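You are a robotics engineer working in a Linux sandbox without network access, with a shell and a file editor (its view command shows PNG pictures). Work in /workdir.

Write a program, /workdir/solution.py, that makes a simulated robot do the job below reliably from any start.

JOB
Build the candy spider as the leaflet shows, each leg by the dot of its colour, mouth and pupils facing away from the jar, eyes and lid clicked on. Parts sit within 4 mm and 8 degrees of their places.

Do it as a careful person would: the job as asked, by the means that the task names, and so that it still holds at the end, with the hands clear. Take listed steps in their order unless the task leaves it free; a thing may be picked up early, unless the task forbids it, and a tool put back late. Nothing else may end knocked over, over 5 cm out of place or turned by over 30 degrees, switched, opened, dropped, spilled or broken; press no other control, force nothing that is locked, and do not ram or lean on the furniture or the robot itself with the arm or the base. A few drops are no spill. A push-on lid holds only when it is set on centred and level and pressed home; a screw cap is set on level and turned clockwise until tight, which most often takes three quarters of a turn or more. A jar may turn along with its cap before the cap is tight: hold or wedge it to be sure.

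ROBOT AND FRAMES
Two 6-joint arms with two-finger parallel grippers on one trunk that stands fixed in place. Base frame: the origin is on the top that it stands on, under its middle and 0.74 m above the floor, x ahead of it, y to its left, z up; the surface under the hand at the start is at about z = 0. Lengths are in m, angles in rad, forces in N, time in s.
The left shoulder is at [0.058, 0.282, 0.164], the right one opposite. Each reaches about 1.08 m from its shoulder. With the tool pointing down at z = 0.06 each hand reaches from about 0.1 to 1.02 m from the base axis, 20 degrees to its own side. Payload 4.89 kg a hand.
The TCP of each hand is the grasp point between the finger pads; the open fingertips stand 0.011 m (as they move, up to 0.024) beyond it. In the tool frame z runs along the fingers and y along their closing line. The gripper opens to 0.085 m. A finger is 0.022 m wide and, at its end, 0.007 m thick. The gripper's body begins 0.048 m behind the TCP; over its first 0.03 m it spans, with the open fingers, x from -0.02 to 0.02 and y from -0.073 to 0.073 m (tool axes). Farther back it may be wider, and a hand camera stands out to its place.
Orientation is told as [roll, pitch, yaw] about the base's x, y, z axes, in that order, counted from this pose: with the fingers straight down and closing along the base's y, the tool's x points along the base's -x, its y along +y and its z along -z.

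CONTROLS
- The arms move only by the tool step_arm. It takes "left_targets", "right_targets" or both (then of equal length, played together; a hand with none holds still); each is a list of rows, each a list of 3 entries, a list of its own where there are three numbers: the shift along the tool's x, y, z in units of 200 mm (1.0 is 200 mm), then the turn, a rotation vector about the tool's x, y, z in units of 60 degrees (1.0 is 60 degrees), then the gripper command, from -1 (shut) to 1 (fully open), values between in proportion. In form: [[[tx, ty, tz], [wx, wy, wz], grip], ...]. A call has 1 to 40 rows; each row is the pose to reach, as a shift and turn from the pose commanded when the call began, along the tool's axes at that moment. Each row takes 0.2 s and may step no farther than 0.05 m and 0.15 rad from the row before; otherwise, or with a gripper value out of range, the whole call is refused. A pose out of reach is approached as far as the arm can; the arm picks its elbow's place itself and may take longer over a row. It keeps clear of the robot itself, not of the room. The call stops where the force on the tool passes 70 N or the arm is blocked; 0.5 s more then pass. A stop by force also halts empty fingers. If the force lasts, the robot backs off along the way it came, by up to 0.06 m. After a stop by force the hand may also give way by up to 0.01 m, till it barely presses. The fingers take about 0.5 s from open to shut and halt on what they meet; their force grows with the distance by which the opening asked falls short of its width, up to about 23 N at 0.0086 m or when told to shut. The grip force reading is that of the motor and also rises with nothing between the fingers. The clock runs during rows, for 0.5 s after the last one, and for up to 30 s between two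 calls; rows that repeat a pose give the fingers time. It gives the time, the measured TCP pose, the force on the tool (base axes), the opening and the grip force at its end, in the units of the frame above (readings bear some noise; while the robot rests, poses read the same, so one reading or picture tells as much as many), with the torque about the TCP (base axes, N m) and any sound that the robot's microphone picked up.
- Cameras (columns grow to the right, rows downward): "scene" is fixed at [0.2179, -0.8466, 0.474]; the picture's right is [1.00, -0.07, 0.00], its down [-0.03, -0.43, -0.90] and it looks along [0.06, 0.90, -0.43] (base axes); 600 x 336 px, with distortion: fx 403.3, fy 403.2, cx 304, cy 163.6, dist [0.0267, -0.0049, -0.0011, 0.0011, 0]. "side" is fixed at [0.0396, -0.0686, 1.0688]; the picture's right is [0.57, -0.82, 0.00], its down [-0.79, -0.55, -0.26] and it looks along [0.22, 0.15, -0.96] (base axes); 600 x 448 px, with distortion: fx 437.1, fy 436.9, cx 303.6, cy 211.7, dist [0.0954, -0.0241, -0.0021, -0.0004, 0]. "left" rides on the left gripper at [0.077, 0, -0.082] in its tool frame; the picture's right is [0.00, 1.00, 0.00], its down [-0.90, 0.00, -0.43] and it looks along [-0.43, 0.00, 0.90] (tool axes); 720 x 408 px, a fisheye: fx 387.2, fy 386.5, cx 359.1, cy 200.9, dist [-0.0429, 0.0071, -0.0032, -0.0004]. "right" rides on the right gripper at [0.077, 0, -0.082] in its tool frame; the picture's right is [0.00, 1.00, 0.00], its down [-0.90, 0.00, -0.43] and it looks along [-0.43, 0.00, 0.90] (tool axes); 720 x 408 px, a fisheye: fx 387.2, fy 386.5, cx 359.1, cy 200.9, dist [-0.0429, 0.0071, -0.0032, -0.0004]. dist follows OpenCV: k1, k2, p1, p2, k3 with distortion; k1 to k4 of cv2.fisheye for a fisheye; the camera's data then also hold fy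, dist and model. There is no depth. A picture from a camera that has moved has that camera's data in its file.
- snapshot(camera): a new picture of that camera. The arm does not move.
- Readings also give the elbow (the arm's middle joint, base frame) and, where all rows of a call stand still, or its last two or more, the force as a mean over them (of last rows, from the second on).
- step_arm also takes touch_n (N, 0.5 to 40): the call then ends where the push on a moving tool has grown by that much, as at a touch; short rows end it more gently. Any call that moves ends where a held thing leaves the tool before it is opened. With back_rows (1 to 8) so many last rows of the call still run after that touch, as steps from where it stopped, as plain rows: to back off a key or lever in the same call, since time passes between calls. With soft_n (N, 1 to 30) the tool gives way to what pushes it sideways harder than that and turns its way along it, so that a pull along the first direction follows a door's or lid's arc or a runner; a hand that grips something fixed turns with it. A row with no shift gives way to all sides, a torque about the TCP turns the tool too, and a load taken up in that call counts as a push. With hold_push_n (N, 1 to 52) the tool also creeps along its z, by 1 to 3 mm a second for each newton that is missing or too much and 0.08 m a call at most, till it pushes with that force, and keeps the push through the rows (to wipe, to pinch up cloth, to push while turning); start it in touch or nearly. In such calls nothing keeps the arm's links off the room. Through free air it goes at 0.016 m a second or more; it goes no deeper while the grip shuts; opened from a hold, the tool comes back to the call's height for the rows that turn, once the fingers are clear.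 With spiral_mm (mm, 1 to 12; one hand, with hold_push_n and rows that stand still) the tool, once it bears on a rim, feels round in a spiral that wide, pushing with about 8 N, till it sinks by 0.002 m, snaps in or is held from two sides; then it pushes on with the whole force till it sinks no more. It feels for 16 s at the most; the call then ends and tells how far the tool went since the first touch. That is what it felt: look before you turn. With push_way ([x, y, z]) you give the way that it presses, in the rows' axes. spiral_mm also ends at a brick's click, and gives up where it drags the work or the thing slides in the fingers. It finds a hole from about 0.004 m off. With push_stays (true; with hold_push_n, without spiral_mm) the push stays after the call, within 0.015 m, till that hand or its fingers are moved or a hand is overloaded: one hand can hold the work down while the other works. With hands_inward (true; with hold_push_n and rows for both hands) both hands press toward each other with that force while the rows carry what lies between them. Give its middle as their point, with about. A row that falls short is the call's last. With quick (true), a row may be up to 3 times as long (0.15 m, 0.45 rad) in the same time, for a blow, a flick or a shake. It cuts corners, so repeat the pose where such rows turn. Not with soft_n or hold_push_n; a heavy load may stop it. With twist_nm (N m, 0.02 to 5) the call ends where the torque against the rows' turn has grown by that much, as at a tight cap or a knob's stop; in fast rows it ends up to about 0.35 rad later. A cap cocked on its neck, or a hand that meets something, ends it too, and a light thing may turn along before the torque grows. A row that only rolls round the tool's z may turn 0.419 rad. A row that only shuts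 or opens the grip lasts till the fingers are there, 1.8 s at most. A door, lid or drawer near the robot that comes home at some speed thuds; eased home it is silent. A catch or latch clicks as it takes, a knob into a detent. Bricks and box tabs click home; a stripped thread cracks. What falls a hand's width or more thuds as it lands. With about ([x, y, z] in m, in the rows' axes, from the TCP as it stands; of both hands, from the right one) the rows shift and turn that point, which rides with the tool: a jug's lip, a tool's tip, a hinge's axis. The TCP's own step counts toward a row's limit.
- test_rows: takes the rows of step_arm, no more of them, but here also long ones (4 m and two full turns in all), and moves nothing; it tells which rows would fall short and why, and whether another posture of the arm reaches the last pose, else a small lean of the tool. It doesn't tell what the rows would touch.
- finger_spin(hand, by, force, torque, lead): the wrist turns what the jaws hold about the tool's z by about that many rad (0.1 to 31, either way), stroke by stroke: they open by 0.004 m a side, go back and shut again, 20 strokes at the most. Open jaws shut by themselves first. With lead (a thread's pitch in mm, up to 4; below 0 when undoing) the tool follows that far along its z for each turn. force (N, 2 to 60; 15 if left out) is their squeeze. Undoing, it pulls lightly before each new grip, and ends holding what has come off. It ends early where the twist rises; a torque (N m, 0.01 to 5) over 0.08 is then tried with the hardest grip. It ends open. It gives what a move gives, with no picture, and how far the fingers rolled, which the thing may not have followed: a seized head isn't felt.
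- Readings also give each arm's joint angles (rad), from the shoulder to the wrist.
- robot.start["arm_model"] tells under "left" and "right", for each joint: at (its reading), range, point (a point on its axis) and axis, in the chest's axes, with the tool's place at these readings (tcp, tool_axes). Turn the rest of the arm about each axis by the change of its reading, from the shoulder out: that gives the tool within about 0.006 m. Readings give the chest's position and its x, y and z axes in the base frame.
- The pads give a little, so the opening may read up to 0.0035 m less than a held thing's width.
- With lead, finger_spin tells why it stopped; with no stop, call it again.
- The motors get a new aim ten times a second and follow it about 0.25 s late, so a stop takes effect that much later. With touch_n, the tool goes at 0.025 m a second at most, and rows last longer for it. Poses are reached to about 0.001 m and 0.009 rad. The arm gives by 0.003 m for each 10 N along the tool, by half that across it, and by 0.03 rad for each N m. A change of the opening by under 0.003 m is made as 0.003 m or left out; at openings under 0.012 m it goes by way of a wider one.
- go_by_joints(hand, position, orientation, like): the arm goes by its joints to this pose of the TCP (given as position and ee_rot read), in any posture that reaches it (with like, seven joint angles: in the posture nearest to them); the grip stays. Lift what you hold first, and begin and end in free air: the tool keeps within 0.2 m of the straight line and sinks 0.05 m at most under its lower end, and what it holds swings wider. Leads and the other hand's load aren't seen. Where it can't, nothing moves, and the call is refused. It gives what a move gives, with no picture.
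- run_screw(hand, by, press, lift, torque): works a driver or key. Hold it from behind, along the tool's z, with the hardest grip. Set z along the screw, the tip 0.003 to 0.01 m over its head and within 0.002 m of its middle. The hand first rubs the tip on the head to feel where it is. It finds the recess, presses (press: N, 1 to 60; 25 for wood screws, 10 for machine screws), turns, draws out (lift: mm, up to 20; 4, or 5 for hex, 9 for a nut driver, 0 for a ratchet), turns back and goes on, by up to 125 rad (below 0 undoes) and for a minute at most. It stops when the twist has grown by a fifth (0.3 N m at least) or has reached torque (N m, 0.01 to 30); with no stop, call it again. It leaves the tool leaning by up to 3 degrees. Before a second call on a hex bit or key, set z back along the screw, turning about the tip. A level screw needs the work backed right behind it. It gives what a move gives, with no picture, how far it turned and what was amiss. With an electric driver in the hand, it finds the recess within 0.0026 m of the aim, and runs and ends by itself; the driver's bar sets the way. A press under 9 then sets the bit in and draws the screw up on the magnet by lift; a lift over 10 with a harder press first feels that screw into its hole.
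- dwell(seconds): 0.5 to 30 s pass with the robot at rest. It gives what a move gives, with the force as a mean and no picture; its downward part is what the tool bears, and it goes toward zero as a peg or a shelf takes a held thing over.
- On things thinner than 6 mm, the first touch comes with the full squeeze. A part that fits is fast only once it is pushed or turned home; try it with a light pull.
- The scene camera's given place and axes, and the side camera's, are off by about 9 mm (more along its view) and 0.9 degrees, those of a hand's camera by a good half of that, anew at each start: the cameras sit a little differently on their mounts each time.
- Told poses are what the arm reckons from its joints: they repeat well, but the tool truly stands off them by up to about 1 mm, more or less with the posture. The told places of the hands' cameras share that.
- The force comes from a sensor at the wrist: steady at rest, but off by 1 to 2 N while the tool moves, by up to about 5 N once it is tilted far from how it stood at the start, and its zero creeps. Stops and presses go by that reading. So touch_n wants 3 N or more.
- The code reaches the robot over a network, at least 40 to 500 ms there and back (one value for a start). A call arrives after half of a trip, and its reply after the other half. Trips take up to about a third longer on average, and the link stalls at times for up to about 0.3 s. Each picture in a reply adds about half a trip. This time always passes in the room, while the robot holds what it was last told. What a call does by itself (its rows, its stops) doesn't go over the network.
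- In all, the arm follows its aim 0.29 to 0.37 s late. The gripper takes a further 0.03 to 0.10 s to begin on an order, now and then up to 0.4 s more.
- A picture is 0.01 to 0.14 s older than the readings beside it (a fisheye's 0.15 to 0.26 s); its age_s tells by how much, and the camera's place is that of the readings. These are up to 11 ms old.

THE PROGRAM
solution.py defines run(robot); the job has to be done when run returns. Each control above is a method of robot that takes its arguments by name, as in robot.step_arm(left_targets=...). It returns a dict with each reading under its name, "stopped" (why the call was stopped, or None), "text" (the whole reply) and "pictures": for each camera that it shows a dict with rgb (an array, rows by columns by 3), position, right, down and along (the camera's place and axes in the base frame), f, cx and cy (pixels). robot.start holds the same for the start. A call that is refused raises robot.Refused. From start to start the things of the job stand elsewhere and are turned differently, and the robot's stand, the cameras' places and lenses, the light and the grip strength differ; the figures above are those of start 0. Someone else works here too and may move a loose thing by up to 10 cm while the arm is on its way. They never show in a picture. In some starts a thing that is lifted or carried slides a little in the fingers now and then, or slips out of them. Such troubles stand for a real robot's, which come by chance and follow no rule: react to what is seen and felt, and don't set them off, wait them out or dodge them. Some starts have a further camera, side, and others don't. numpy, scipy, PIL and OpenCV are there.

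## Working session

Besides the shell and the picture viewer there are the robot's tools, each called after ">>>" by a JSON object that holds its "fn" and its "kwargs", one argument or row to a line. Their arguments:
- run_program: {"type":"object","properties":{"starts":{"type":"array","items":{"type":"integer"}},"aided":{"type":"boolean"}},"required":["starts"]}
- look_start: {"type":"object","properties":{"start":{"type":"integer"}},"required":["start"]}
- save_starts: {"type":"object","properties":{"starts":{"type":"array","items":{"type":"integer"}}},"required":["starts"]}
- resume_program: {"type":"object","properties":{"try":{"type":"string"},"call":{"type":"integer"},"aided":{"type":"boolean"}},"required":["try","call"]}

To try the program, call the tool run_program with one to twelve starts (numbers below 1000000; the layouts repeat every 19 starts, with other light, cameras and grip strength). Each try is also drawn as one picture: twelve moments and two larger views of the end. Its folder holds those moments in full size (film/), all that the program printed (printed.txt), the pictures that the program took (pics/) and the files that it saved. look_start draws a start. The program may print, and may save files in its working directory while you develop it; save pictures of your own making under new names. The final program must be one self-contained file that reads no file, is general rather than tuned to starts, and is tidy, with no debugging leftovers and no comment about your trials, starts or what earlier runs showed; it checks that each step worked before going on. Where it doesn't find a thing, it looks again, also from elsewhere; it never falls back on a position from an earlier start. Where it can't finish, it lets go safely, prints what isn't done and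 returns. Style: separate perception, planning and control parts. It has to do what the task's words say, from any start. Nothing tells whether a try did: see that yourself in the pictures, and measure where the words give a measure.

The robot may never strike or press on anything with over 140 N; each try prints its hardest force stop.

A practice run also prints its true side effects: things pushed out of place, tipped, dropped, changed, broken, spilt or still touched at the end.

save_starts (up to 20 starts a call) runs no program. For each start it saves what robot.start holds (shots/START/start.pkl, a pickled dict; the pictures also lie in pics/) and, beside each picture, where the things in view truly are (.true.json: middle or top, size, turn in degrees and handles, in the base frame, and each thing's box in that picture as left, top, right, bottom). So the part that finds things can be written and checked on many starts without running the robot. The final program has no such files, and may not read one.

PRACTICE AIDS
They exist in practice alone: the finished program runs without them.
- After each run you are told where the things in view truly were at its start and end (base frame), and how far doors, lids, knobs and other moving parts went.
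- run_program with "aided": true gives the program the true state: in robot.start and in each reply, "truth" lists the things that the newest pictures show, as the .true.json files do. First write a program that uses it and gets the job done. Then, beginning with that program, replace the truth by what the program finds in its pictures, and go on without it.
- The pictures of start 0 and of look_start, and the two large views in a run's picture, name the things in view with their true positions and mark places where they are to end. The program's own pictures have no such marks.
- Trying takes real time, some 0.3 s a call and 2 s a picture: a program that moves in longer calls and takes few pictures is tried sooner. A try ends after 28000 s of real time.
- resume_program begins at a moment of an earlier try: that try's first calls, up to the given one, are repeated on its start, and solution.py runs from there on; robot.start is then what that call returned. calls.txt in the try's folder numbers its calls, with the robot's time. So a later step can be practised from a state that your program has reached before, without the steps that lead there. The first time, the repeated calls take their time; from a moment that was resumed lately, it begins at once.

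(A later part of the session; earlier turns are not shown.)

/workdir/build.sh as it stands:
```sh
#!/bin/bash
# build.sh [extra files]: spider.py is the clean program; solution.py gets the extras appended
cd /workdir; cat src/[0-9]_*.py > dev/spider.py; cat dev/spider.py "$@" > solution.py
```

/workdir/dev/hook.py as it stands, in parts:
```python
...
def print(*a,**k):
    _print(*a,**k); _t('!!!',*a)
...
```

```bash
cd /workdir && ls && wc -l src/*.py && ./build.sh && ./py -c "import spider; print('ok')" && cat src/1_geometry.py src/2_models.py
```

```text
build.sh
dev
layouts.txt
pics
py
runs
shots
solution.py
src
start0
v
  107 src/1_geometry.py
  258 src/2_models.py
  555 src/3_perception.py
  397 src/4_planning.py
  151 src/5_control.py
  411 src/6_job.py
 1879 total
ok
"""Build the candy spider: jar, lid, short legs, long legs, head and eyes, in the leaflet's order.

Perception fits solid models of the parts to the hand cameras' pictures. Planning chooses views,
grips and paths that keep clear of the scene and of the robot. Control moves the hands and fits
each part by touch, and the job checks each step before the next.
"""
import functools
import itertools
from dataclasses import dataclass, field, replace

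import cv2
import numpy as np
from scipy.optimize import least_squares
from scipy.spatial import ConvexHull, cKDTree
from scipy.spatial.transform import Rotation

# ----------------------------------------------------------------------------------------------
# Geometry: poses are 4 x 4 matrices, in m and rad
# ----------------------------------------------------------------------------------------------

MM = 0.001
X, Y, Z = np.eye(3)
DOWN = np.diag([-1.0, 1.0, -1.0])


def norm(v):
    return np.linalg.norm(v, axis=-1)


def unit(v):
    return v / (norm(v)[..., None] + 1e-12)


def ramp(values, low, high):
    return np.clip((values - low) / (high - low), 0, 1)


def rot(vector):
    return Rotation.from_rotvec(vector).as_matrix()


def rotvec(matrix):
    return Rotation.from_matrix(matrix).as_rotvec()


def pose(axes=None, place=(0, 0, 0)):
    result = np.eye(4)
    result[:3, 3] = place
    if axes is not None:
        result[:3, :3] = axes
    return result


def inv(frame):
    return pose(frame[:3, :3].T, -frame[:3, :3].T @ frame[:3, 3])


def apply(frame, points):
    return np.asarray(points) @ frame[:3, :3].T + frame[:3, 3]


def shifted(frame, by):
    return pose(frame[:3, :3], frame[:3, 3] + by)


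def twist(values):
    return pose(rot(values[3:6]), values[:3])


def untwist(frame):
    return np.r_[frame[:3, 3], rotvec(frame[:3, :3])]


def gap(a, b):
    """Distance and angle between two poses."""
    return norm(a[:3, 3] - b[:3, 3]), norm(rotvec(a[:3, :3].T @ b[:3, :3]))


def swing(a, b):
    """Rotation vector of the least turn from direction a to direction b."""
    axis = np.cross(a, b)
    return unit(axis) * np.arctan2(norm(axis), a @ b)


def heading(azimuth, tilt=np.pi / 2):
    """Direction that leans from the vertical by tilt, toward azimuth."""
    return np.array([np.cos(azimuth) * np.sin(tilt), np.sin(azimuth) * np.sin(tilt), np.cos(tilt)])


def tilt_of(frame):
    return np.arccos(np.clip(frame[2, 2], -1, 1))


def levelled(frame):
    """The upright pose nearest to frame."""
    return pose(rot(swing(frame[:3, 2], Z)) @ frame[:3, :3], frame[:3, 3])


def circle(count):
    return np.arange(count) * 2 * np.pi / count


def spread_directions(count):
    heights = 1 - (2 * np.arange(count) + 1) / count
    return heading(np.arange(count) * np.pi * (3 - np.sqrt(5)), np.arccos(heights)).T


# ----------------------------------------------------------------------------------------------
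# Models of the kit and the gripper: convex pieces of one colour each, drawn in mm
# ----------------------------------------------------------------------------------------------

DARK, PURPLE, ORANGE, WHITE, GLINT, HOLLOW, WEB, RED, GREEN, CANDY, GLASS, OTHER = range(12)
SIGHTS = spread_directions(120)
BOARD_TOP = 0.006
BODY_TOP = 0.028


def lathe(profile, at=(0, 0, 0), axis=Z, sides=24):
    """Corners of a solid of revolution, from (radius, height) pairs."""
    points = np.array([r * heading(a) + h * Z for r, h in profile for a in circle(sides)])
    return points @ rot(swing(Z, unit(np.asarray(axis, float)))).T + at


def rod(a, b, radius):
    return lathe([(radius, 0), (radius, norm(b - a))], a, b - a, 12)


def ball(at, radius):
    return spread_directions(30) * radius * 1.03 + at


def box(low, high):
    return np.array(list(itertools.product(*zip(low, high))), float)


class Model:
    """A solid made of convex pieces, given as (corners, colour)."""

    def __init__(self, pieces, is_round=False):
        self.round = is_round
        self.hulls = [ConvexHull(corners * MM) for corners, _ in pieces]
        self.corners = [hull.points[hull.vertices] for hull in self.hulls]
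        self.colours = np.array([colour for _, colour in pieces])
        planes = [np.unique(hull.equations.round(6), axis=0) for hull in self.hulls]
        self.planes = np.vstack(planes)
        self.starts = np.cumsum([0] + [len(p) for p in planes[:-1]])
        self.outline = np.vstack(self.corners)
        self.middle = (self.outline.min(0) + self.outline.max(0)) / 2
        self.radius = norm(self.outline - self.middle).max()

    def depths(self, origin, rays):
        """How far each ray runs to each piece (inf where it misses)."""
        slope = rays @ self.planes[:, :3].T + 1e-12
        reach = -(origin @ self.planes[:, :3].T + self.planes[:, 3]) / slope
        enter = np.maximum.reduceat(np.where(slope < 0, reach, -np.inf), self.starts, axis=1)
        leave = np.minimum.reduceat(np.where(slope > 0, reach, np.inf), self.starts, axis=1)
        return np.where((enter < leave) & (leave > 0), enter, np.inf)

    def scatter(self, index, count):
        """Points spread evenly over one piece, with their normals."""
        hull, random = self.hulls[index], np.random.default_rng(index)
        faces = hull.points[hull.simplices]
        areas = np.cumsum(norm(np.cross(faces[:, 1] - faces[:, 0], faces[:, 2] - faces[:, 0])))
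        chosen = np.searchsorted(areas, (np.arange(count) + 0.5) / count * areas[-1])
        mix = random.dirichlet(np.ones(3), count)
        return np.einsum('ij,ijk->ik', mix, faces[chosen]), hull.equations[chosen, :3]

    def skin(self):
        """Surface points, close enough together to stand for the solid in clearance checks."""
        points = [self.scatter(i, int(hull.area / (4 * MM) ** 2) + 1)[0] for i, hull in enumerate(self.hulls)]
        points = np.vstack(points + self.corners)
        return points[np.unique((points / (3 * MM)).round(), axis=0, return_index=True)[1]]

    def tree(self):
        return cKDTree(self.skin)

    def spots(self):
        """Sample points, their colours, and the area that each shows toward each of SIGHTS."""
        points, colours, shown = [], [], []
        for i in range(len(self.hulls)):
            count = int(np.clip(self.hulls[i].area / (7 * MM) ** 2, 14, 90))
            spots, normals = self.scatter(i, count)
            facing = ramp(SIGHTS @ normals.T, 0.2, 1) * self.hulls[i].area / count
            for row, sight in zip(facing, SIGHTS):
                depths = self.depths(spots + 0.05 * MM * normals, np.tile(sight, (count, 1)))
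                row *= np.isinf(depths[:, self.colours != GLASS].min(1))
            keep = facing.any(0)
            points.append(spots[keep])
            colours += [self.colours[i]] * keep.sum()
            shown.append(facing[:, keep])
        return np.vstack(points), np.array(colours), np.hstack(shown)


@dataclass(eq=False)
class Grip:
    """A way to hold a part: the tool's pose in the part's frame, and how far the part can turn off the pads."""
    tool: np.ndarray
    width: float
    cost: float = 0.0
    play: float = 0.04


@dataclass
class Cue:
    """How a part shows from afar: as a round patch of a colour, at some height, within spread of its middle."""
    colour: int
    height: float
    radius: float
    spread: float = 0.012


@dataclass(eq=False)
class Kind:
    """A sort of part. Its z is up and its x to the front (or outward) as it sits in the spider.

    It goes into its seat over the length stroke, with a force of push at the most. One that can't
    stand is lifted by a side grip when it lies, and handed over to the other hand.
    """
    name: str
    model: Model
    cue: Cue
    count: int = 1
    grips: list = field(default_factory=list)
    side_grips: list = field(default_factory=list)
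    lies_on: np.ndarray = field(default_factory=lambda: spread_directions(80))
    stands: bool = True
    wobble: float = 0.06
    stroke: float = 0.0
    push: float = 7.0
    leeway: float = 0.11
    clicks: bool = False


def fingertip(opening):
    """How far the fingertips stand beyond the TCP."""
    return np.interp(opening, [0.022, 0.04, 0.06, 0.085], [0.024, 0.0225, 0.019, 0.011])


@functools.lru_cache(None)
def gripper_boxes(opening_mm):
    """Low and high corners of boxes that hold the gripper, in the tool frame."""
    tip, half = fingertip(opening_mm * MM) / MM, opening_mm / 2
    boxes = [[(-20, -43, -100), (20, 43, -48)], [(-38, -38, -160), (38, 38, -100)],
             [(-55, -20, -120), (-30, 20, -83)], [(63, -15, -115), (100, 15, -86)]]
    for x, near, far, back, front in ((11, half, half + 7.5, 40, 4), (8, half, half + 7.5, 40, 0),
                                      (8, half, half + 13.5, 40, 6), (16, half - 2, half + 34, 65, 40),
                                      (18, 0, max(half + 34, 66), 105, 62)):
        boxes += [[(-x, near, tip - back), (x, far, tip - front)], [(-x, -far, tip - back), (x, -near, tip - front)]]
    return np.array(boxes) * MM


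@functools.lru_cache(None)
def gripper_model(opening_mm, fingers_only=False):
    return Model([(box(low / MM, high / MM), OTHER) for low, high in gripper_boxes(opening_mm)[4 * fingers_only:]])


def grips_about(point, closing, best, width, depths, pitches, **qualities):
    """Grips along one closing line, with the fingers pointing along best or pitched away from it.

    depths tell how far the fingertips reach past point.
    """
    grips = []
    for pitch, (rank, depth) in itertools.product(np.radians(pitches), enumerate(depths)):
        pointing = rot(closing * pitch) @ best
        tool = pose(np.column_stack([np.cross(closing, pointing), closing, pointing]),
                    np.array(point) * MM - pointing * (fingertip(width * MM) - depth * MM))
        grips.append(Grip(tool, width * MM, abs(pitch) + 0.15 * rank, **qualities))
    return grips


def waist_grips(height, width, depths):
    """Grips across the waist of a round part, from every side."""
    return [grip for azimuth in circle(24)
            for grip in grips_about((0, 0, height), heading(azimuth), -Z, width, depths, range(-165, 181, 15))]


def make_leg(name, colour, knee, bend, foot):
    joints = [np.array([u, 0.0, z]) for u, z in ((0, 12.5), knee, bend, foot)]
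    pieces = [(box((-3.7, -3.7, -14), (3.7, 3.7, 0)), DARK),
              (lathe([(6.3, 0), (6.3, 12), (4.7, 16.7), (1.8, 18.8)], sides=16), DARK),
              (lathe([(10.1, -5.75), (10.7, -5.1), (10.7, 5.1), (10.1, 5.75)], joints[1], Y), colour),
              (ball(joints[2], 4.8), colour), (ball(joints[3], 4.7), colour)]
    for a, b in zip(joints, joints[1:]):
        pieces += [(rod(a, a + 0.47 * (b - a), 4.8), colour), (rod(a + 0.59 * (b - a), b, 4.8), colour),
                   (rod(a + 0.47 * (b - a), a + 0.59 * (b - a), 5.0), DARK)]
    knee_grips = [grip for side in (Y, -Y)
                  for grip in grips_about(joints[1], side, -Z, 12, [13], [0, -15, 15, -30, 30], play=0.001)]
    side_grips = []
    for a, b, share, width in ((*joints[2:], 0.5, 10), (0 * Z, joints[0], 0.4, 13), (*joints[1:3], 0.75, 10)):
        across = np.cross(unit(b - a), Y)
        for closing, side in itertools.product((across, -across), (Y, -Y)):
            side_grips += grips_about(a + share * (b - a), closing, side, width, [3.5, 2], [0, -20, 20])
    return Kind(name, Model(pieces), Cue(colour, 0.012, 0.011, 0.04), 4, knee_grips, side_grips, np.array([Y, -Y]),
                stands=False, stroke=0.014, push=6.0)


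def make_head():
    skull = [(12, 0), (16.8, 4), (20.5, 9), (23.3, 15), (24, 21), (23.4, 27), (20.7, 33), (15.4, 38), (9, 41.5)]
    pieces = [(lathe(skull, sides=32), PURPLE), (box((-4.8, -4.8, -15), (4.8, 4.8, 0)), DARK)]
    for side in (-1, 1):
        pieces += [(lathe([(5.25, 34), (5.25, 44.4)], (3, 12.7 * side, 0), sides=16), DARK),
                   (lathe([(2.8, 44.4), (2.8, 51.3), (2, 52.4)], (3, 12.7 * side, 0), sides=12), DARK)]
    for azimuth, height in ((0, 18.1), (-0.57, 20.7), (0.57, 20.7)):
        pieces.append((lathe([(2.8, 23.3), (2.8, 24.2)], Z * height, heading(azimuth), 8), RED))
    return Kind('head', Model(pieces), Cue(PURPLE, 0.03, 0.024), 1, waist_grips(21, 48, [13, 8]),
                wobble=0.5, stroke=0.015, push=10.0)


def make_eye():
    globe = [(6, 0), (9.2, 3.2), (10.9, 7.5), (11.1, 11), (10.5, 14.5), (9, 18), (5.6, 20.7), (0, 22)]
    pieces = [(np.minimum(lathe(globe), (9.3, 99, 99)), WHITE),
              (lathe([(6.5, 9.2), (3.9, 10.85), (0, 11.2)], Z * 11.5, X, 16), DARK),
              (lathe([(1.5, 10.5), (1.5, 11.25)], (0, -1.9, 13.4), X, 10), GLINT),
              (lathe([(3.9, -0.1), (3.9, 1)], sides=16), HOLLOW)]
    return Kind('eye', Model(pieces), Cue(WHITE, 0.015, 0.011), 2, waist_grips(11, 22, [6.5, 3]),
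                wobble=0.5, stroke=0.008, leeway=0.08, clicks=True)


def make_jar():
    globe = [(19.4, 19.5), (25.4, 26), (28.3, 34), (29.1, 43), (28.3, 52), (24.7, 60), (20, 66)]
    pieces = [(lathe([(19.4, 0), (19.4, 22)], sides=32), CANDY), (lathe([(21, 64), (19.1, 69), (19.1, 76)], sides=32), GLASS),
              (lathe(globe, sides=32), CANDY)]
    return Kind('jar', Model(pieces, True), Cue(GREEN, 0.04, 0.027), 1, waist_grips(44, 58, [12, 7]), stroke=0.016)


def make_lid():
    pieces = [(lathe([(22.7, 0), (22.7, 14.3), (22, 15)], sides=32), DARK), (lathe([(18.5, 14), (18.5, 15.1)]), WEB)]
    return Kind('lid', Model(pieces, True), Cue(DARK, 0.012, 0.023), 1, waist_grips(8, 46, [5]), stroke=0.009, clicks=True)


LEG_PLACES = [(np.radians(angle), ORANGE if abs(abs(angle) - 90) < 30 else PURPLE)
              for angle in (-73, -107, 73, 107, 39, -39, 141, -141)]


def make_body():
    pieces = [(lathe([(radius, -22), (radius, 0)], (x, 0, 0), sides=48), DARK)
              for x, radius in ((0, 50.7), (78, 39.7), (-62, 26.7))]
    pieces += [(lathe([(3.5, -1), (3.5, 0.1)], 25.5 * heading(azimuth), sides=16), colour)
               for azimuth, colour in LEG_PLACES]
    return Kind('body', Model(pieces), Cue(DARK, BODY_TOP, 0.06))


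LEG_STANDS = [pose(rot(Z * np.sign(y) * np.pi / 2), np.array([x, y, 26]) * MM) for y in (-185, 185) for x in (-90, -30, 30, 90)]


def make_fixtures():
    """The stands and the leaflet, about the middle of the leg stands on the table's top."""
    stands = [box((-10, -10, -20), (10, 10, 0)) + stand[:3, 3] / MM for stand in LEG_STANDS]
    stands += [box((-68, 343, 6), (-44, 367, 26))]
    stands += [lathe([(6.5, 6), (6.5, 22), (3, 30)], (x, 355, 0), sides=12) for x in (17, 72)]
    leaflet = np.array([(x, y, z) for x, z in ((190, 0), (384, 268), (400, 0)) for y in (-260, 290)], float)
    return [Model([(corners, OTHER)]) for corners in stands], Model([(leaflet, OTHER)])


BODY, JAR, LID, HEAD, EYE = make_body(), make_jar(), make_lid(), make_head(), make_eye()
LEGS = {ORANGE: make_leg('orange leg', ORANGE, (28, 46.6), (56, 17.9), (70, -16.3)),
        PURPLE: make_leg('purple leg', PURPLE, (36, 59.6), (72, 22.3), (90, -16.3))}
PARTS = [JAR, LID, HEAD, EYE, *LEGS.values()]
GLOBE = Model([(spread_directions(150) * 11.6, WHITE)])
STANDS, LEAFLET = make_fixtures()
```

```bash
cd /workdir && cat src/3_perception.py
```

```text
# ----------------------------------------------------------------------------------------------
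# Perception
# ----------------------------------------------------------------------------------------------

NOMINAL_MOUNT = pose(rot([-0.3485, -0.3488, 1.5432]), [0.0769, 0.0, -0.0814])
UPRIGHT_BONUS = 0.04
SURE = 0.33
BODY_SURE = 0.5
ROBOT_FEET = [(0.0, 0.0), (0.06, 0.42), (0.06, -0.42)]


@dataclass(eq=False)
class Thing:
    """A part: its pose, the part that it is seated on, and whether the pose is good enough to grasp by."""
    kind: Kind
    pose: np.ndarray
    base: 'Thing' = None
    sure: bool = False

    @property
    def middle(self):
        return apply(self.pose, self.kind.model.middle)

    @property
    def lowest(self):
        return apply(self.pose, self.kind.model.outline)[:, 2].min()


class Scene:
    """What is known to be where."""

    def __init__(self):
        self.things = []
        self.board = None

    def move(self, thing, frame):
        """Give a part a new pose; what is seated on it goes along."""
        for other in self.things:
            if other.base is thing:
                self.move(other, frame @ inv(thing.pose) @ other.pose)
        thing.pose = frame

    def forget(self, thing):
        for other in [other for other in self.things if other.base is thing]:
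            self.forget(other)
        self.things.remove(thing)

    def lacks(self, kind):
        return kind.count - sum(thing.kind is kind for thing in self.things)

    def solids(self, skip=()):
        """(model, pose) of every part and fixture."""
        found = [(thing.kind.model, thing.pose) for thing in self.things if thing not in skip]
        if self.board is not None:
            found += [(model, self.board) for model in STANDS + [LEAFLET]]
        return found

    @property
    def wall(self):
        """The x at which the table ends, at the wall behind the leaflet."""
        return 0.39 + (0.3 if self.board is None else self.board[0, 3])

    def floor(self, points, margin=0.0):
        """Height of the board or the table under points."""
        if self.board is None:
            return np.full(np.shape(points)[:-1], BOARD_TOP)
        local = apply(inv(self.board), points)
        return BOARD_TOP * ((abs(local[..., 0] - 0.02) < 0.16 + margin) & (abs(local[..., 1]) < 0.43 + margin))

    def floors(self, place):
        """The heights on which a part near place might rest."""
        return sorted({float(self.floor(place, margin)) for margin in (-0.015, 0.015)})


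class Camera:
    """A hand's fisheye camera: its place on the tool and its colour balance."""

    def __init__(self):
        self.mount = NOMINAL_MOUNT.copy()
        self.balance = None


class View:
    """One picture of a hand camera, with the grippers as they stood in it."""

    def __init__(self, picture, camera, tool, grippers):
        self.rgb, self.camera, self.tool, self.grippers = picture['rgb'], camera, tool, grippers
        self.focal = np.array([picture['f'], picture['fy']])
        self.centre = np.array([picture['cx'], picture['cy']])
        self.bend = np.r_[np.asarray(picture['dist'])[::-1], 1.0]
        self.size = np.array(self.rgb.shape[1::-1])
        self.maps = {}

    @property
    def pose(self):
        return self.tool @ self.camera.mount

    def project(self, points, frame=None):
        """Pixels of points in the base frame, seen from this view's pose or from frame."""
        local = apply(inv(self.pose if frame is None else frame), points)
        off_axis = norm(local[..., :2]) + 1e-12
        angle = np.arctan2(off_axis, local[..., 2])
        scale = angle * np.polyval(self.bend, np.minimum(angle, 1.3) ** 2) / off_axis
        return local[..., :2] * scale[..., None] * self.focal + self.centre

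    def rays(self, pixels):
        flat = (pixels - self.centre) / self.focal
        bent = angle = norm(flat) + 1e-12
        for _ in range(6):
            angle = bent / np.polyval(self.bend, angle ** 2)
        local = np.concatenate([flat * (np.sin(angle) / bent)[..., None], np.cos(angle)[..., None]], -1)
        return local @ self.pose[:3, :3].T

    def shows(self, pixels, border=2):
        return ((pixels > border) & (pixels < self.size - 1 - border)).all(-1)

    def image(self):
        """The picture, smoothed and scaled so that the lit board is about 1 in each channel."""
        image = cv2.GaussianBlur(self.rgb.astype(np.float32), (0, 0), 0.7) / self.camera.balance
        return image / np.percentile(image[:300:4, ::4].mean(2), 75).astype(np.float32)

    def likeness(self, colour):
        """For each pixel, from 0 to 1, how well it passes for the colour."""
        if colour not in self.maps:
            self.maps[colour] = self.classify(colour).astype(np.float32)
        return self.maps[colour]

    def classify(self, colour):
        red, green, blue = np.log(self.image + 0.06).transpose(2, 0, 1)
        warm, cold, light = red - green, blue - green, self.image.max(2)
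        if colour == PURPLE:
            return ramp(cold, 0.22, 0.42) * ramp(warm, 0.0, 0.1)
        if colour == ORANGE:
            return ramp(warm + 0.5 * cold, 0.15, 0.27) * ramp(cold, 0.04, -0.06) * ramp(light, 0.2, 0.35)
        if colour == RED:
            return ramp(warm, 0.45, 0.7) * ramp(cold, 0.3, 0.15) * ramp(cold, -0.25, -0.1)
        if colour == DARK:
            grey = ramp(np.hypot(warm, cold - 0.1), 0.36, 0.22)
            return ramp(self.image[..., 0] - np.clip(cold, 0, 0.25), 0.56, 0.34) * grey
        if colour == GREEN:
            return ramp(-warm, 0.04, 0.12) * ramp(-cold, 0.0, 0.08) * ramp(light, 0.25, 0.4)
        if colour == CANDY:
            return self.gaudiness(warm, cold)
        if colour in (GLASS, WHITE):
            return np.full_like(light, 0.5)
        if colour == GLINT:
            return closed(self.likeness(DARK), 15) - self.likeness(DARK)
        if colour == WEB:
            return ramp(cv2.GaussianBlur(self.likeness(GLINT), (0, 0), 3), 0.05, 0.25)
        return ramp(light / (closed(light, 33) + 0.01), 0.85, 0.6)

    def prominence(self, colour):
        """A map in which parts of the colour stand out from the table and the board."""
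        if colour == WHITE:
            red, green, blue = self.image.transpose(2, 0, 1) + 0.01
            return 2 * blue * ramp(green / red, 0.75, 0.9) * ramp(green / blue, 0.6, 0.75)
        if colour == GREEN:
            return np.minimum(6 * cv2.GaussianBlur(self.likeness(GREEN), (0, 0), 5), 1)
        return closed(self.likeness(colour), 7)

    def gaudiness(self, warm, cold):
        """Where the hues round a pixel spread in every direction, as they do among the sweets."""
        size = 0.005 * self.focal[0] / max(self.pose[2, 3] - 0.04, 0.15)

        def mean(values):
            return cv2.GaussianBlur(values, (0, 0), size)

        warm, cold = warm * (self.image.max(2) > 0.3), cold * (self.image.max(2) > 0.3)
        a, b = mean(warm * warm) - mean(warm) ** 2, mean(cold * cold) - mean(cold) ** 2
        c = mean(warm * cold) - mean(warm) * mean(cold)
        spread = np.sqrt(np.maximum((a + b) / 2 - np.hypot((a - b) / 2, c), 0))
        return cv2.erode(closed(ramp(spread, 0.02, 0.045), 3 * size), disc(1.5 * size))

    def uncovered(self, solids):
        """1 for the pixels that show neither a gripper nor any of the solids, else 0."""
        mask = np.ones(self.rgb.shape[:2], np.uint8)
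        for model, frame in self.grippers + list(solids):
            for corners in model.corners:
                points = apply(frame, corners)
                if len(points) <= 8:
                    points = np.vstack([points, ((points[:, None] + points) / 2).reshape(-1, 3)])
                points = points[unit(points - self.pose[:3, 3]) @ self.pose[:3, 2] > 0.25]
                if len(points) > 2:
                    cv2.fillConvexPoly(mask, cv2.convexHull(self.project(points).round().astype(np.int32)), 0)
        return cv2.erode(mask, np.ones((5, 5), np.uint8), borderValue=0).astype(np.float32)


def disc(size):
    return cv2.getStructuringElement(cv2.MORPH_ELLIPSE, (int(size) | 1,) * 2)


def closed(image, size):
    """The image with its dark specks and lines, up to size, filled in."""
    return cv2.morphologyEx(image, cv2.MORPH_CLOSE, disc(size))


def sample(image, pixels):
    """Values of an image at an array of pixels (rows by columns by 2)."""
    return cv2.remap(image, pixels.astype(np.float32), None, cv2.INTER_LINEAR, borderMode=cv2.BORDER_REPLICATE)


def table_grid(x, y, z, step):
    """Points of a level rectangle, rows along x and columns along y."""
    return np.stack(np.meshgrid(np.arange(*x, step), np.arange(*y, step), [z], indexing='ij'), -1)[:, :, 0]


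def balance_colours(views):
    """Take the board, which fills the middle of the table, as each camera's grey."""
    grid = table_grid((0.22, 0.48), (-0.3, 0.3), BOARD_TOP, 0.01)
    for camera in {view.camera for view in views}:
        seen = [(view.rgb, view.project(grid)) for view in views if view.camera is camera]
        colours = np.vstack([sample(rgb, pixels)[views[0].shows(pixels)] for rgb, pixels in seen]).astype(np.float32)
        colours = colours[(colours.mean(1) > np.percentile(colours.mean(1), 40)) & (colours.max(1) < 253)]
        camera.balance = np.median(colours / colours.mean(1, keepdims=True), axis=0)


def sightings(cue, views, solids):
    """Places where the pictures show the cue's patch, the clearest first."""
    grid = table_grid((0.0, 0.7), (-0.66, 0.64), cue.height, cue.radius / 4)
    total, weight = np.zeros((2,) + grid.shape[:2])
    for view in views:
        pixels, distance = view.project(grid), norm(grid - view.pose[:3, 3])
        image = cv2.GaussianBlur(view.prominence(cue.colour), (0, 0), 1.5)
        size = (cue.radius * view.focal[0] / distance)[..., None]
        inner, outer = (np.sort([sample(image, pixels + size * scale * heading(azimuth)[:2]) for azimuth in circle(10)], 0)
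                        for scale in (0.55, 1.5))
        seen = view.shows(pixels) * (sample(cv2.blur(view.uncovered(solids), (15, 15)), pixels) * 0.35 / distance) ** 4
        total += seen * (inner[3:7].mean(0) - outer[-3])
        weight += seen
    score = cv2.GaussianBlur(total / (weight + 0.15), (0, 0), 1)
    for foot in ROBOT_FEET:
        score[norm(grid[..., :2] - foot) < 0.085] = 0
    peaks = (score == cv2.dilate(score, np.ones((9, 9), np.uint8))) & (score > 0.12)
    return list(grid[peaks][np.argsort(-score[peaks])])


class ColourScore:
    """Rates many poses of a model at once by how much of it lies on pixels of the right colours."""

    def __init__(self, model, views, solids):
        self.model, self.views = model, views
        self.points, self.colours, shown = model.spots
        shares = {colour: shown[:, self.colours == colour].sum() / shown.sum() for colour in set(self.colours)}
        self.shown = shown / np.sqrt([shares[colour] for colour in self.colours])
        self.shown /= self.shown.sum(1).mean()
        self.masks = [view.uncovered(solids) for view in views]
        self.maps = [{colour: (2 * cv2.GaussianBlur(view.likeness(colour), (0, 0), 1.0) - 1) * mask for colour in shares}
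                     for view, mask in zip(views, self.masks)]

    def __call__(self, poses):
        points = self.points @ poses[:, :3, :3].transpose(0, 2, 1) + poses[:, None, :3, 3]
        total = np.zeros(len(poses))
        for view, maps in zip(self.views, self.maps):
            sight = np.einsum('hji,hj->hi', poses[:, :3, :3], view.pose[:3, 3] - points.mean(1))
            weights, pixels = self.shown[(sight @ SIGHTS.T).argmax(1)], view.project(points)
            for colour, image in maps.items():
                own = self.colours == colour
                total += (weights[:, own] * sample(image, pixels[:, own])).sum(1)
        return total / len(self.views)


class ShadeScore:
    """Rates poses of an eye by how much of its light and dark the pupil, the glint and the hole explain."""

    MARKS = ((unit(np.array([11, 0, 0.5])), 0.61, -1.5), (unit(np.array([11, -1.9, 2.4])), 0.14, 1.3), (-Z, 0.34, -0.6))

    def __init__(self, model, views, solids):
        self.model = model
        self.maps = [(view, view.uncovered(solids), np.log(view.image.mean(2) + 0.05)) for view in views]

    def __call__(self, poses):
        """The poses must share one middle."""
        middle, gain, total = apply(poses[0], self.model.middle), np.zeros(len(poses)), 1.0
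        for view, mask, image in self.maps:
            normals = spread_directions(1500)
            normals = normals[normals @ unit(view.pose[:3, 3] - middle) > 0.35]
            pixels = view.project(middle + 0.011 * normals)[None]
            free = sample(mask, pixels)[0] > 0.9
            normals, shade = normals[free], sample(image, pixels)[0, free]
            marks = sum(depth * ramp(poses[:, :3, :3] @ way @ normals.T, np.cos(size + 0.05), np.cos(size - 0.05))
                        for way, size, depth in self.MARKS)
            smooth = np.linalg.qr(np.column_stack([np.ones(len(normals)), normals]))[0]
            shade, marks = shade - shade @ smooth @ smooth.T, marks - marks @ smooth @ smooth.T
            gain += 2 * marks @ shade - (marks ** 2).sum(1)
            total += shade @ shade
        return gain / total


def jostled(poses, middle, shift, turn, random):
    """Each of the poses, moved at random about the model's middle by about shift and turn (per axis)."""
    moved = poses.copy()
    moved[:, :3, :3] = rot(random.normal(size=(len(poses), 3)) * turn) @ poses[:, :3, :3]
    moved[:, :3, 3] += (poses[:, :3, :3] - moved[:, :3, :3]) @ middle + random.normal(size=(len(poses), 3)) * shift
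    return moved


def resting_poses(kind, place, floor, spread, count, upright, random):
    """Random poses in which a part might rest on the floor, with its middle near place."""
    downs = [-Z] if upright else kind.lies_on
    axes = np.array([rot(swing(down, -Z)) for down in downs])
    heights = floor - (axes[:, 2] @ kind.model.outline.T).min(1)
    chosen = random.integers(len(axes), size=count)
    poses = np.tile(np.eye(4), (count, 1, 1))
    poses[:, :3, :3] = rot(random.uniform(0, 2 * np.pi, (count, 1)) * Z) @ axes[chosen]
    poses[:, :3, 3] = place + random.uniform(-spread, spread, (count, 3)) - poses[:, :3, :3] @ kind.model.middle
    poses[:, 2, 3] = heights[chosen]
    return poses


def climb(score, poses, keep, shift, turn):
    """The best few distinct ones of the poses, each moved uphill on the score; the best first."""
    model, random, best = score.model, np.random.default_rng(0), []
    landmarks = model.middle + model.radius * np.array([Z, -Z] if model.round else [Z, -Z, X, -X])
    for candidate in poses[np.argsort(-score(poses))[:300]]:
        if len(best) < keep and all(norm(apply(candidate, landmarks) - apply(other, landmarks)).max() > 0.5 * model.radius
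                                    for other in best):
            best.append(candidate)
    best, rows = np.array(best), np.arange(len(best))
    for scale in 0.75 ** np.arange(8):
        tries = jostled(np.repeat(best, 30, axis=0), model.middle, shift * scale, turn * scale, random)
        tries[::30] = best
        values = score(tries).reshape(-1, 30)
        best = tries[rows * 30 + values.argmax(1)]
    return best[np.argsort(-values.max(1))]


class Outline:
    """The visible outline of a model's pieces in one view, and the picture's edges across it."""

    def __init__(self, view, model, frame, solids, reach):
        self.view = view
        self.points, self.normals, pieces = self.trace(model, frame)
        self.pixels = view.project(apply(frame, self.points))
        keep = view.shows(self.pixels, 4) & self.visible(model, frame, solids, pieces) & (model.colours[pieces] != WEB)
        self.points, self.normals, self.pixels = self.points[keep], self.normals[keep], self.pixels[keep]
        self.colours = model.colours[pieces[keep]]
        self.offsets = np.arange(-4 * int(reach), 4 * int(reach) + 1) / 4
        self.edges = self.find_edges() if keep.any() else np.zeros((0, len(self.offsets)))

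    def trace(self, model, frame):
        points, normals, pieces = [], [], []
        for index, corners in enumerate(model.corners):
            pixels = self.view.project(apply(frame, corners))
            ring = cv2.convexHull(pixels.astype(np.float32), returnPoints=False)[:, 0]
            sides = pixels[np.roll(ring, -1)] - pixels[ring]
            lengths = norm(sides) + 1e-9
            ends = np.cumsum(lengths)
            count = int(np.clip(ends[-1] / 2.5, 8, 150))
            marks = (np.arange(count) + 0.5) / count * ends[-1]
            side = np.searchsorted(ends, marks)
            back = ((ends[side] - marks) / lengths[side])[:, None]
            points.append(corners[ring[side]] * back + corners[np.roll(ring, -1)[side]] * (1 - back))
            normals.append(unit(sides[side][:, ::-1] * (1, -1)))
            pieces += [index] * count
        return np.vstack(points), np.vstack(normals), np.array(pieces)

    def visible(self, model, frame, solids, pieces):
        """Whether each point is in sight and borders on another colour."""
        origin = self.view.pose[:3, 3]
        inner, outer = (self.view.rays(self.pixels + self.normals * step) for step in (-0.7, 1.5))
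        own, beside = (model.depths(apply(inv(frame), origin), rays @ frame[:3, :3]) for rays in (inner, outer))
        distance = norm(apply(frame, self.points) - origin)
        keep = (own.argmin(1) == pieces) & (np.isinf(beside.min(1)) | (model.colours[beside.argmin(1)] != model.colours[pieces]))
        for other, place in self.view.grippers + list(solids):
            middle = apply(place, other.middle) - origin
            near = np.flatnonzero(keep & (norm(np.cross(inner, middle)) < other.radius + 2 * MM))
            for rays in (inner, outer) if len(near) else ():
                keep[near] &= other.depths(apply(inv(place), origin), rays[near] @ place[:3, :3]).min(1) > distance[near]
        return keep

    def find_edges(self):
        """For each point and offset, from 0 to 1, how likely the piece's edge lies there."""
        steps = np.arange(self.offsets[0] - 3, self.offsets[-1] + 3.1, 0.25)
        lines = self.pixels[:, None] + self.normals[:, None] * steps[:, None]
        shades = np.sqrt(sample(self.view.image, lines))
        contrast = norm(shades[:, 6:] - shades[:, :-6])[:, 8:-8]
        middle = contrast[:, 1:-1]
        edges = (middle > contrast[:, :-2]) * (middle >= contrast[:, 2:]) * middle ** 2 / (middle ** 2 + 0.022 ** 2)
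        sweet = np.isin(self.colours, (CANDY, GLASS))
        if sweet.any():
            beyond = cv2.dilate(np.pad(middle[sweet], ((0, 0), (0, 12)))[:, 12:], np.ones((1, 41), np.uint8), anchor=(0, 0))
            edges[sweet] *= np.minimum(1.5 * middle[sweet] ** 2 / (middle[sweet] ** 2 + beyond ** 2 + 1e-9), 1)
        for colour in set(self.colours) - {CANDY, GLASS, WHITE}:
            own = self.colours == colour
            like = sample(self.view.likeness(colour), lines[own])
            strongest = cv2.dilate(middle[own], np.ones((1, 25), np.uint8))
            edges[own] *= np.clip(0.1 + 1.5 * (like[:, 3:-21] - like[:, 21:-3]), 0, 1) * middle[own] / (strongest + 1e-6)
        return edges

    def slopes(self, frame, pivot):
        """How far each point moves across the outline (px) for each of six small moves about pivot."""
        moves = [pivot @ twist(step) @ inv(pivot) @ frame for step in np.eye(6) * 1e-4]
        return np.column_stack([((self.view.project(apply(moved, self.points)) - self.pixels) * self.normals).sum(1) / 1e-4
                                for moved in moves])

    def match(self, expected, blur):
        """The offset of the edge near each expected offset, and the trust in it."""
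        weights = self.edges * np.exp(-0.5 * ((self.offsets - expected[:, None]) / blur) ** 2)
        mass = weights.sum(1) + 1e-9
        return weights @ self.offsets / mass, np.minimum(mass, 1.0)


def best_shift(outlines, slopes, ranges):
    """The shift within ranges (per axis) that lays the outlines on the most edges."""
    axes = [np.linspace(-size, size, 2 * int(min(size / MM, 7)) + 1) * (size >= MM) for size in ranges]
    shifts = np.array(list(itertools.product(*axes)))
    total = np.zeros(len(shifts))
    for outline, slope in zip(outlines, slopes):
        spread = np.minimum(outline.edges @ np.exp(-0.5 * ((outline.offsets[:, None] - outline.offsets) / 1.3) ** 2), 1)
        columns = ((slope[::2, :3] @ shifts.T - outline.offsets[0]) * 4).round().astype(int)
        total += np.take_along_axis(spread[::2], columns.clip(0, len(outline.offsets) - 1), 1).sum(0)
    return shifts[np.argmax(total * (1 - 0.05 * norm(shifts / np.maximum(ranges, MM)) ** 2))]


@dataclass
class Fit:
    """A fitted pose, and the share of its outline that lies on edges."""
    pose: np.ndarray
    support: float
    merit: float = 0.0


def fit_edges(model, start, views, solids, slack, axes=None):
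    """Move a model from start till its outline lies on the pictures' edges.

    slack tells how far start may be off, along and about axes (those of the base if left out).
    """
    slack, frame, moved = np.array(slack, float), start, np.zeros(6)
    scale = max(view.focal[0] / norm(view.pose[:3, 3] - apply(start, model.middle)) for view in views)
    wide = np.clip(1.3 * scale * slack[:3].max(), 6, 24)
    for reach, blurs in ((wide, (2.5, 2.0, 2.0, 1.5, 1.5)), (5, (2.0, 1.5, 1.5, 1.2, 1.0)), (3, (1.0, 1.0, 0.8, 0.8))):
        pivot = pose(axes, apply(frame, model.middle))
        outlines = [Outline(view, model, frame, solids, reach) for view in views]
        slopes = [outline.slopes(frame, pivot) for outline in outlines]
        step = np.r_[best_shift(outlines, slopes, slack[:3]) if reach > 5 else np.zeros(3), 0, 0, 0]
        for blur in blurs:
            offsets, trust = np.hstack([outline.match(slope @ step, blur) for outline, slope in zip(outlines, slopes)])
            weighted = np.vstack(slopes).T * trust * 0.5
            step = np.linalg.solve(weighted @ np.vstack(slopes) + np.diag(slack ** -2), weighted @ offsets - moved / slack ** 2)
        frame, moved = pivot @ twist(step) @ inv(pivot) @ frame, moved + step
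    return Fit(frame, trust.sum() / (len(trust) + 10))


def level_slack(shift, turn, height=0.5 * MM):
    """The slack of a part that stands upright at a known height."""
    return shift, shift, height, 0.004, 0.004, turn


def free_slack(shift, turn):
    return shift, shift, shift, turn, turn, turn


def locate(kind, place, spread, views, solids, floors, hint=None):
    """Fit a part with its middle within spread of place: at hint, or resting on one of the floors, upright or not."""
    model, random, slack, fits = kind.model, np.random.default_rng(0), 6 * MM, []
    if kind is EYE:
        globe = fit_edges(GLOBE, pose(None, place), views, solids, (spread, spread, spread, MM, MM, MM))
        place, spread, slack = globe.pose[:3, 3], 0.0, 1.5 * MM
    score = (ShadeScore if kind is EYE else ColourScore)(model, views, solids)

    def rate(start, slack, bonus=0.0):
        fit = fit_edges(model, start, views, solids, slack)
        fit.merit = fit.support + 0.5 * score(fit.pose[None])[0] + bonus
        if bonus or not kind.stands or tilt_of(fit.pose) > kind.wobble:
            fits.append(fit)
            fits.sort(key=lambda fit: -fit.merit)

    if hint is not None:
        rate(hint, free_slack(3 * MM, 0.02), UPRIGHT_BONUS)
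    for floor in floors if kind.stands else ():
        poses = resting_poses(kind, place, floor, spread, 500, True, random)
        for start in climb(score, poses, 1 if model.round else 2, spread / 4 * (X + Y), 0.2 * Z):
            rate(start, level_slack(slack, 0.15), UPRIGHT_BONUS)
    if kind is not BODY:
        poses = resting_poses(kind, place, floors[0], spread, 3000, False, random)
        if kind is EYE:
            poses[:, :3, 3] = place - poses[:, :3, :3] @ model.middle
        for start in climb(score, poses, 10, spread / 4, 0.2)[:4]:
            rate(start, free_slack(slack, 0.15))
    for _ in range(8):
        if tilt_of(fits[0].pose) > kind.wobble and kind is not EYE:
            rate(jostled(fits[0].pose[None], model.middle, MM, 0.1, random)[0], free_slack(4 * MM, 0.15))
    return fits[0]


def refit(kind, start, views, solids, axes=None, play=0.08):
    """Fit a part that is expected at start, but may have slid and turned: about the y of axes, and else within play."""
    model = kind.model
    if kind is EYE:
        return fit_edges(model, start, views, solids, free_slack(4 * MM, 0.005))
    random, axes = np.random.default_rng(0), np.eye(3) if axes is None else axes
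    local = pose(axes.T)
    guesses = inv(local) @ jostled(np.tile(local @ start, (400, 1, 1)), model.middle, 5 * MM, (play, 0.15, play), random)
    other = climb(ColourScore(model, views, solids), guesses, 2, 2 * MM, play / 2)[0]
    near, far = (fit_edges(model, guess, views, solids, (3 * MM, 3 * MM, 3 * MM, play / 2, 0.04, play / 2), axes)
                 for guess in (start, other))
    return far if far.support > near.support + 0.05 else near


def register(views, body, solids):
    """Fit the body in the first view, and shift the other views so that they show it there too."""
    fits = [fit_edges(BODY.model, body, [view], solids, level_slack(4 * MM, 0.04, 0.1 * MM)) for view in views]
    for view, fit in zip(views[1:], fits[1:]):
        if min(fit.support, fits[0].support) > SURE:
            view.tool = fits[0].pose @ inv(fit.pose) @ view.tool
    return fits[0] if fits[0].support > SURE else max(fits, key=lambda fit: fit.support)


def leg_in_stand(stand, views):
    """The kind of leg that best matches what the pictures show in a stand."""
    guesses = jostled(np.tile(stand, (30, 1, 1)), 0 * Z, (MM, MM, 0), 0.03 * Z, np.random.default_rng(0))
    return max(LEGS.values(), key=lambda kind: ColourScore(kind.model, views, [])(guesses).max())


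def dot_colours(body, views):
    """The colour of the dot by each of the body's leg holes."""
    dots = apply(body, [0.0255 * heading(azimuth) for azimuth, _ in LEG_PLACES])
    votes = [sum(sample(view.likeness(colour), view.project(dots)[None])[0] for view in views) for colour in LEGS]
    return [list(LEGS)[index] for index in np.argmax(votes, axis=0)]


def calibrate(camera, views, body):
    """Find the camera's true place on its tool from views of the body's dots; gives the body's pose."""
    matches, random = [], np.random.default_rng(0)
    for view in views:
        score = ColourScore(BODY.model, [view], [])
        guesses = jostled(np.tile(body, (400, 1, 1)), 0 * Z, (0.012, 0.012, 0), 0.03 * Z, random)
        guess = climb(score, guesses, 2, np.array([3, 3, 6]) * MM, 0.02 * Z)[0]
        fit = fit_edges(BODY.model, guess, [view], [], (3 * MM, 3 * MM, 5 * MM, 0.02, 0.02, 0.05))
        outline = Outline(view, BODY.model, fit.pose, [], 3)
        offsets, trust = outline.match(np.zeros(len(outline.points)), 1.0)
        dots = outline.colours != DARK
        if dots.sum() > 40 and trust[dots].mean() > 0.4:
            found = outline.pixels + outline.normals * offsets[:, None]
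            matches.append((view, outline.points[dots], outline.normals[dots], found[dots], np.sqrt(trust[dots])))
    if len(matches) < 5:
        return None

    def placed(values):
        return pose(rot(Z * values[9]), values[6:9])

    def misses(values):
        mount = NOMINAL_MOUNT @ twist(values[:6])
        rows = [((view.project(apply(placed(values), points), view.tool @ mount) - found) * normals).sum(1) * trust
                for view, points, normals, found, trust in matches]
        return np.concatenate(rows + [[(values[8] - BODY_TOP) / (0.3 * MM)]])

    values = np.r_[np.zeros(6), body[:3, 3], np.arctan2(body[1, 0], body[0, 0])]
    for loss in ('linear', 'soft_l1'):
        values = least_squares(misses, values, x_scale=MM, loss=loss, f_scale=0.5).x
    camera.mount = NOMINAL_MOUNT @ twist(values[:6])
    return placed(values)
```

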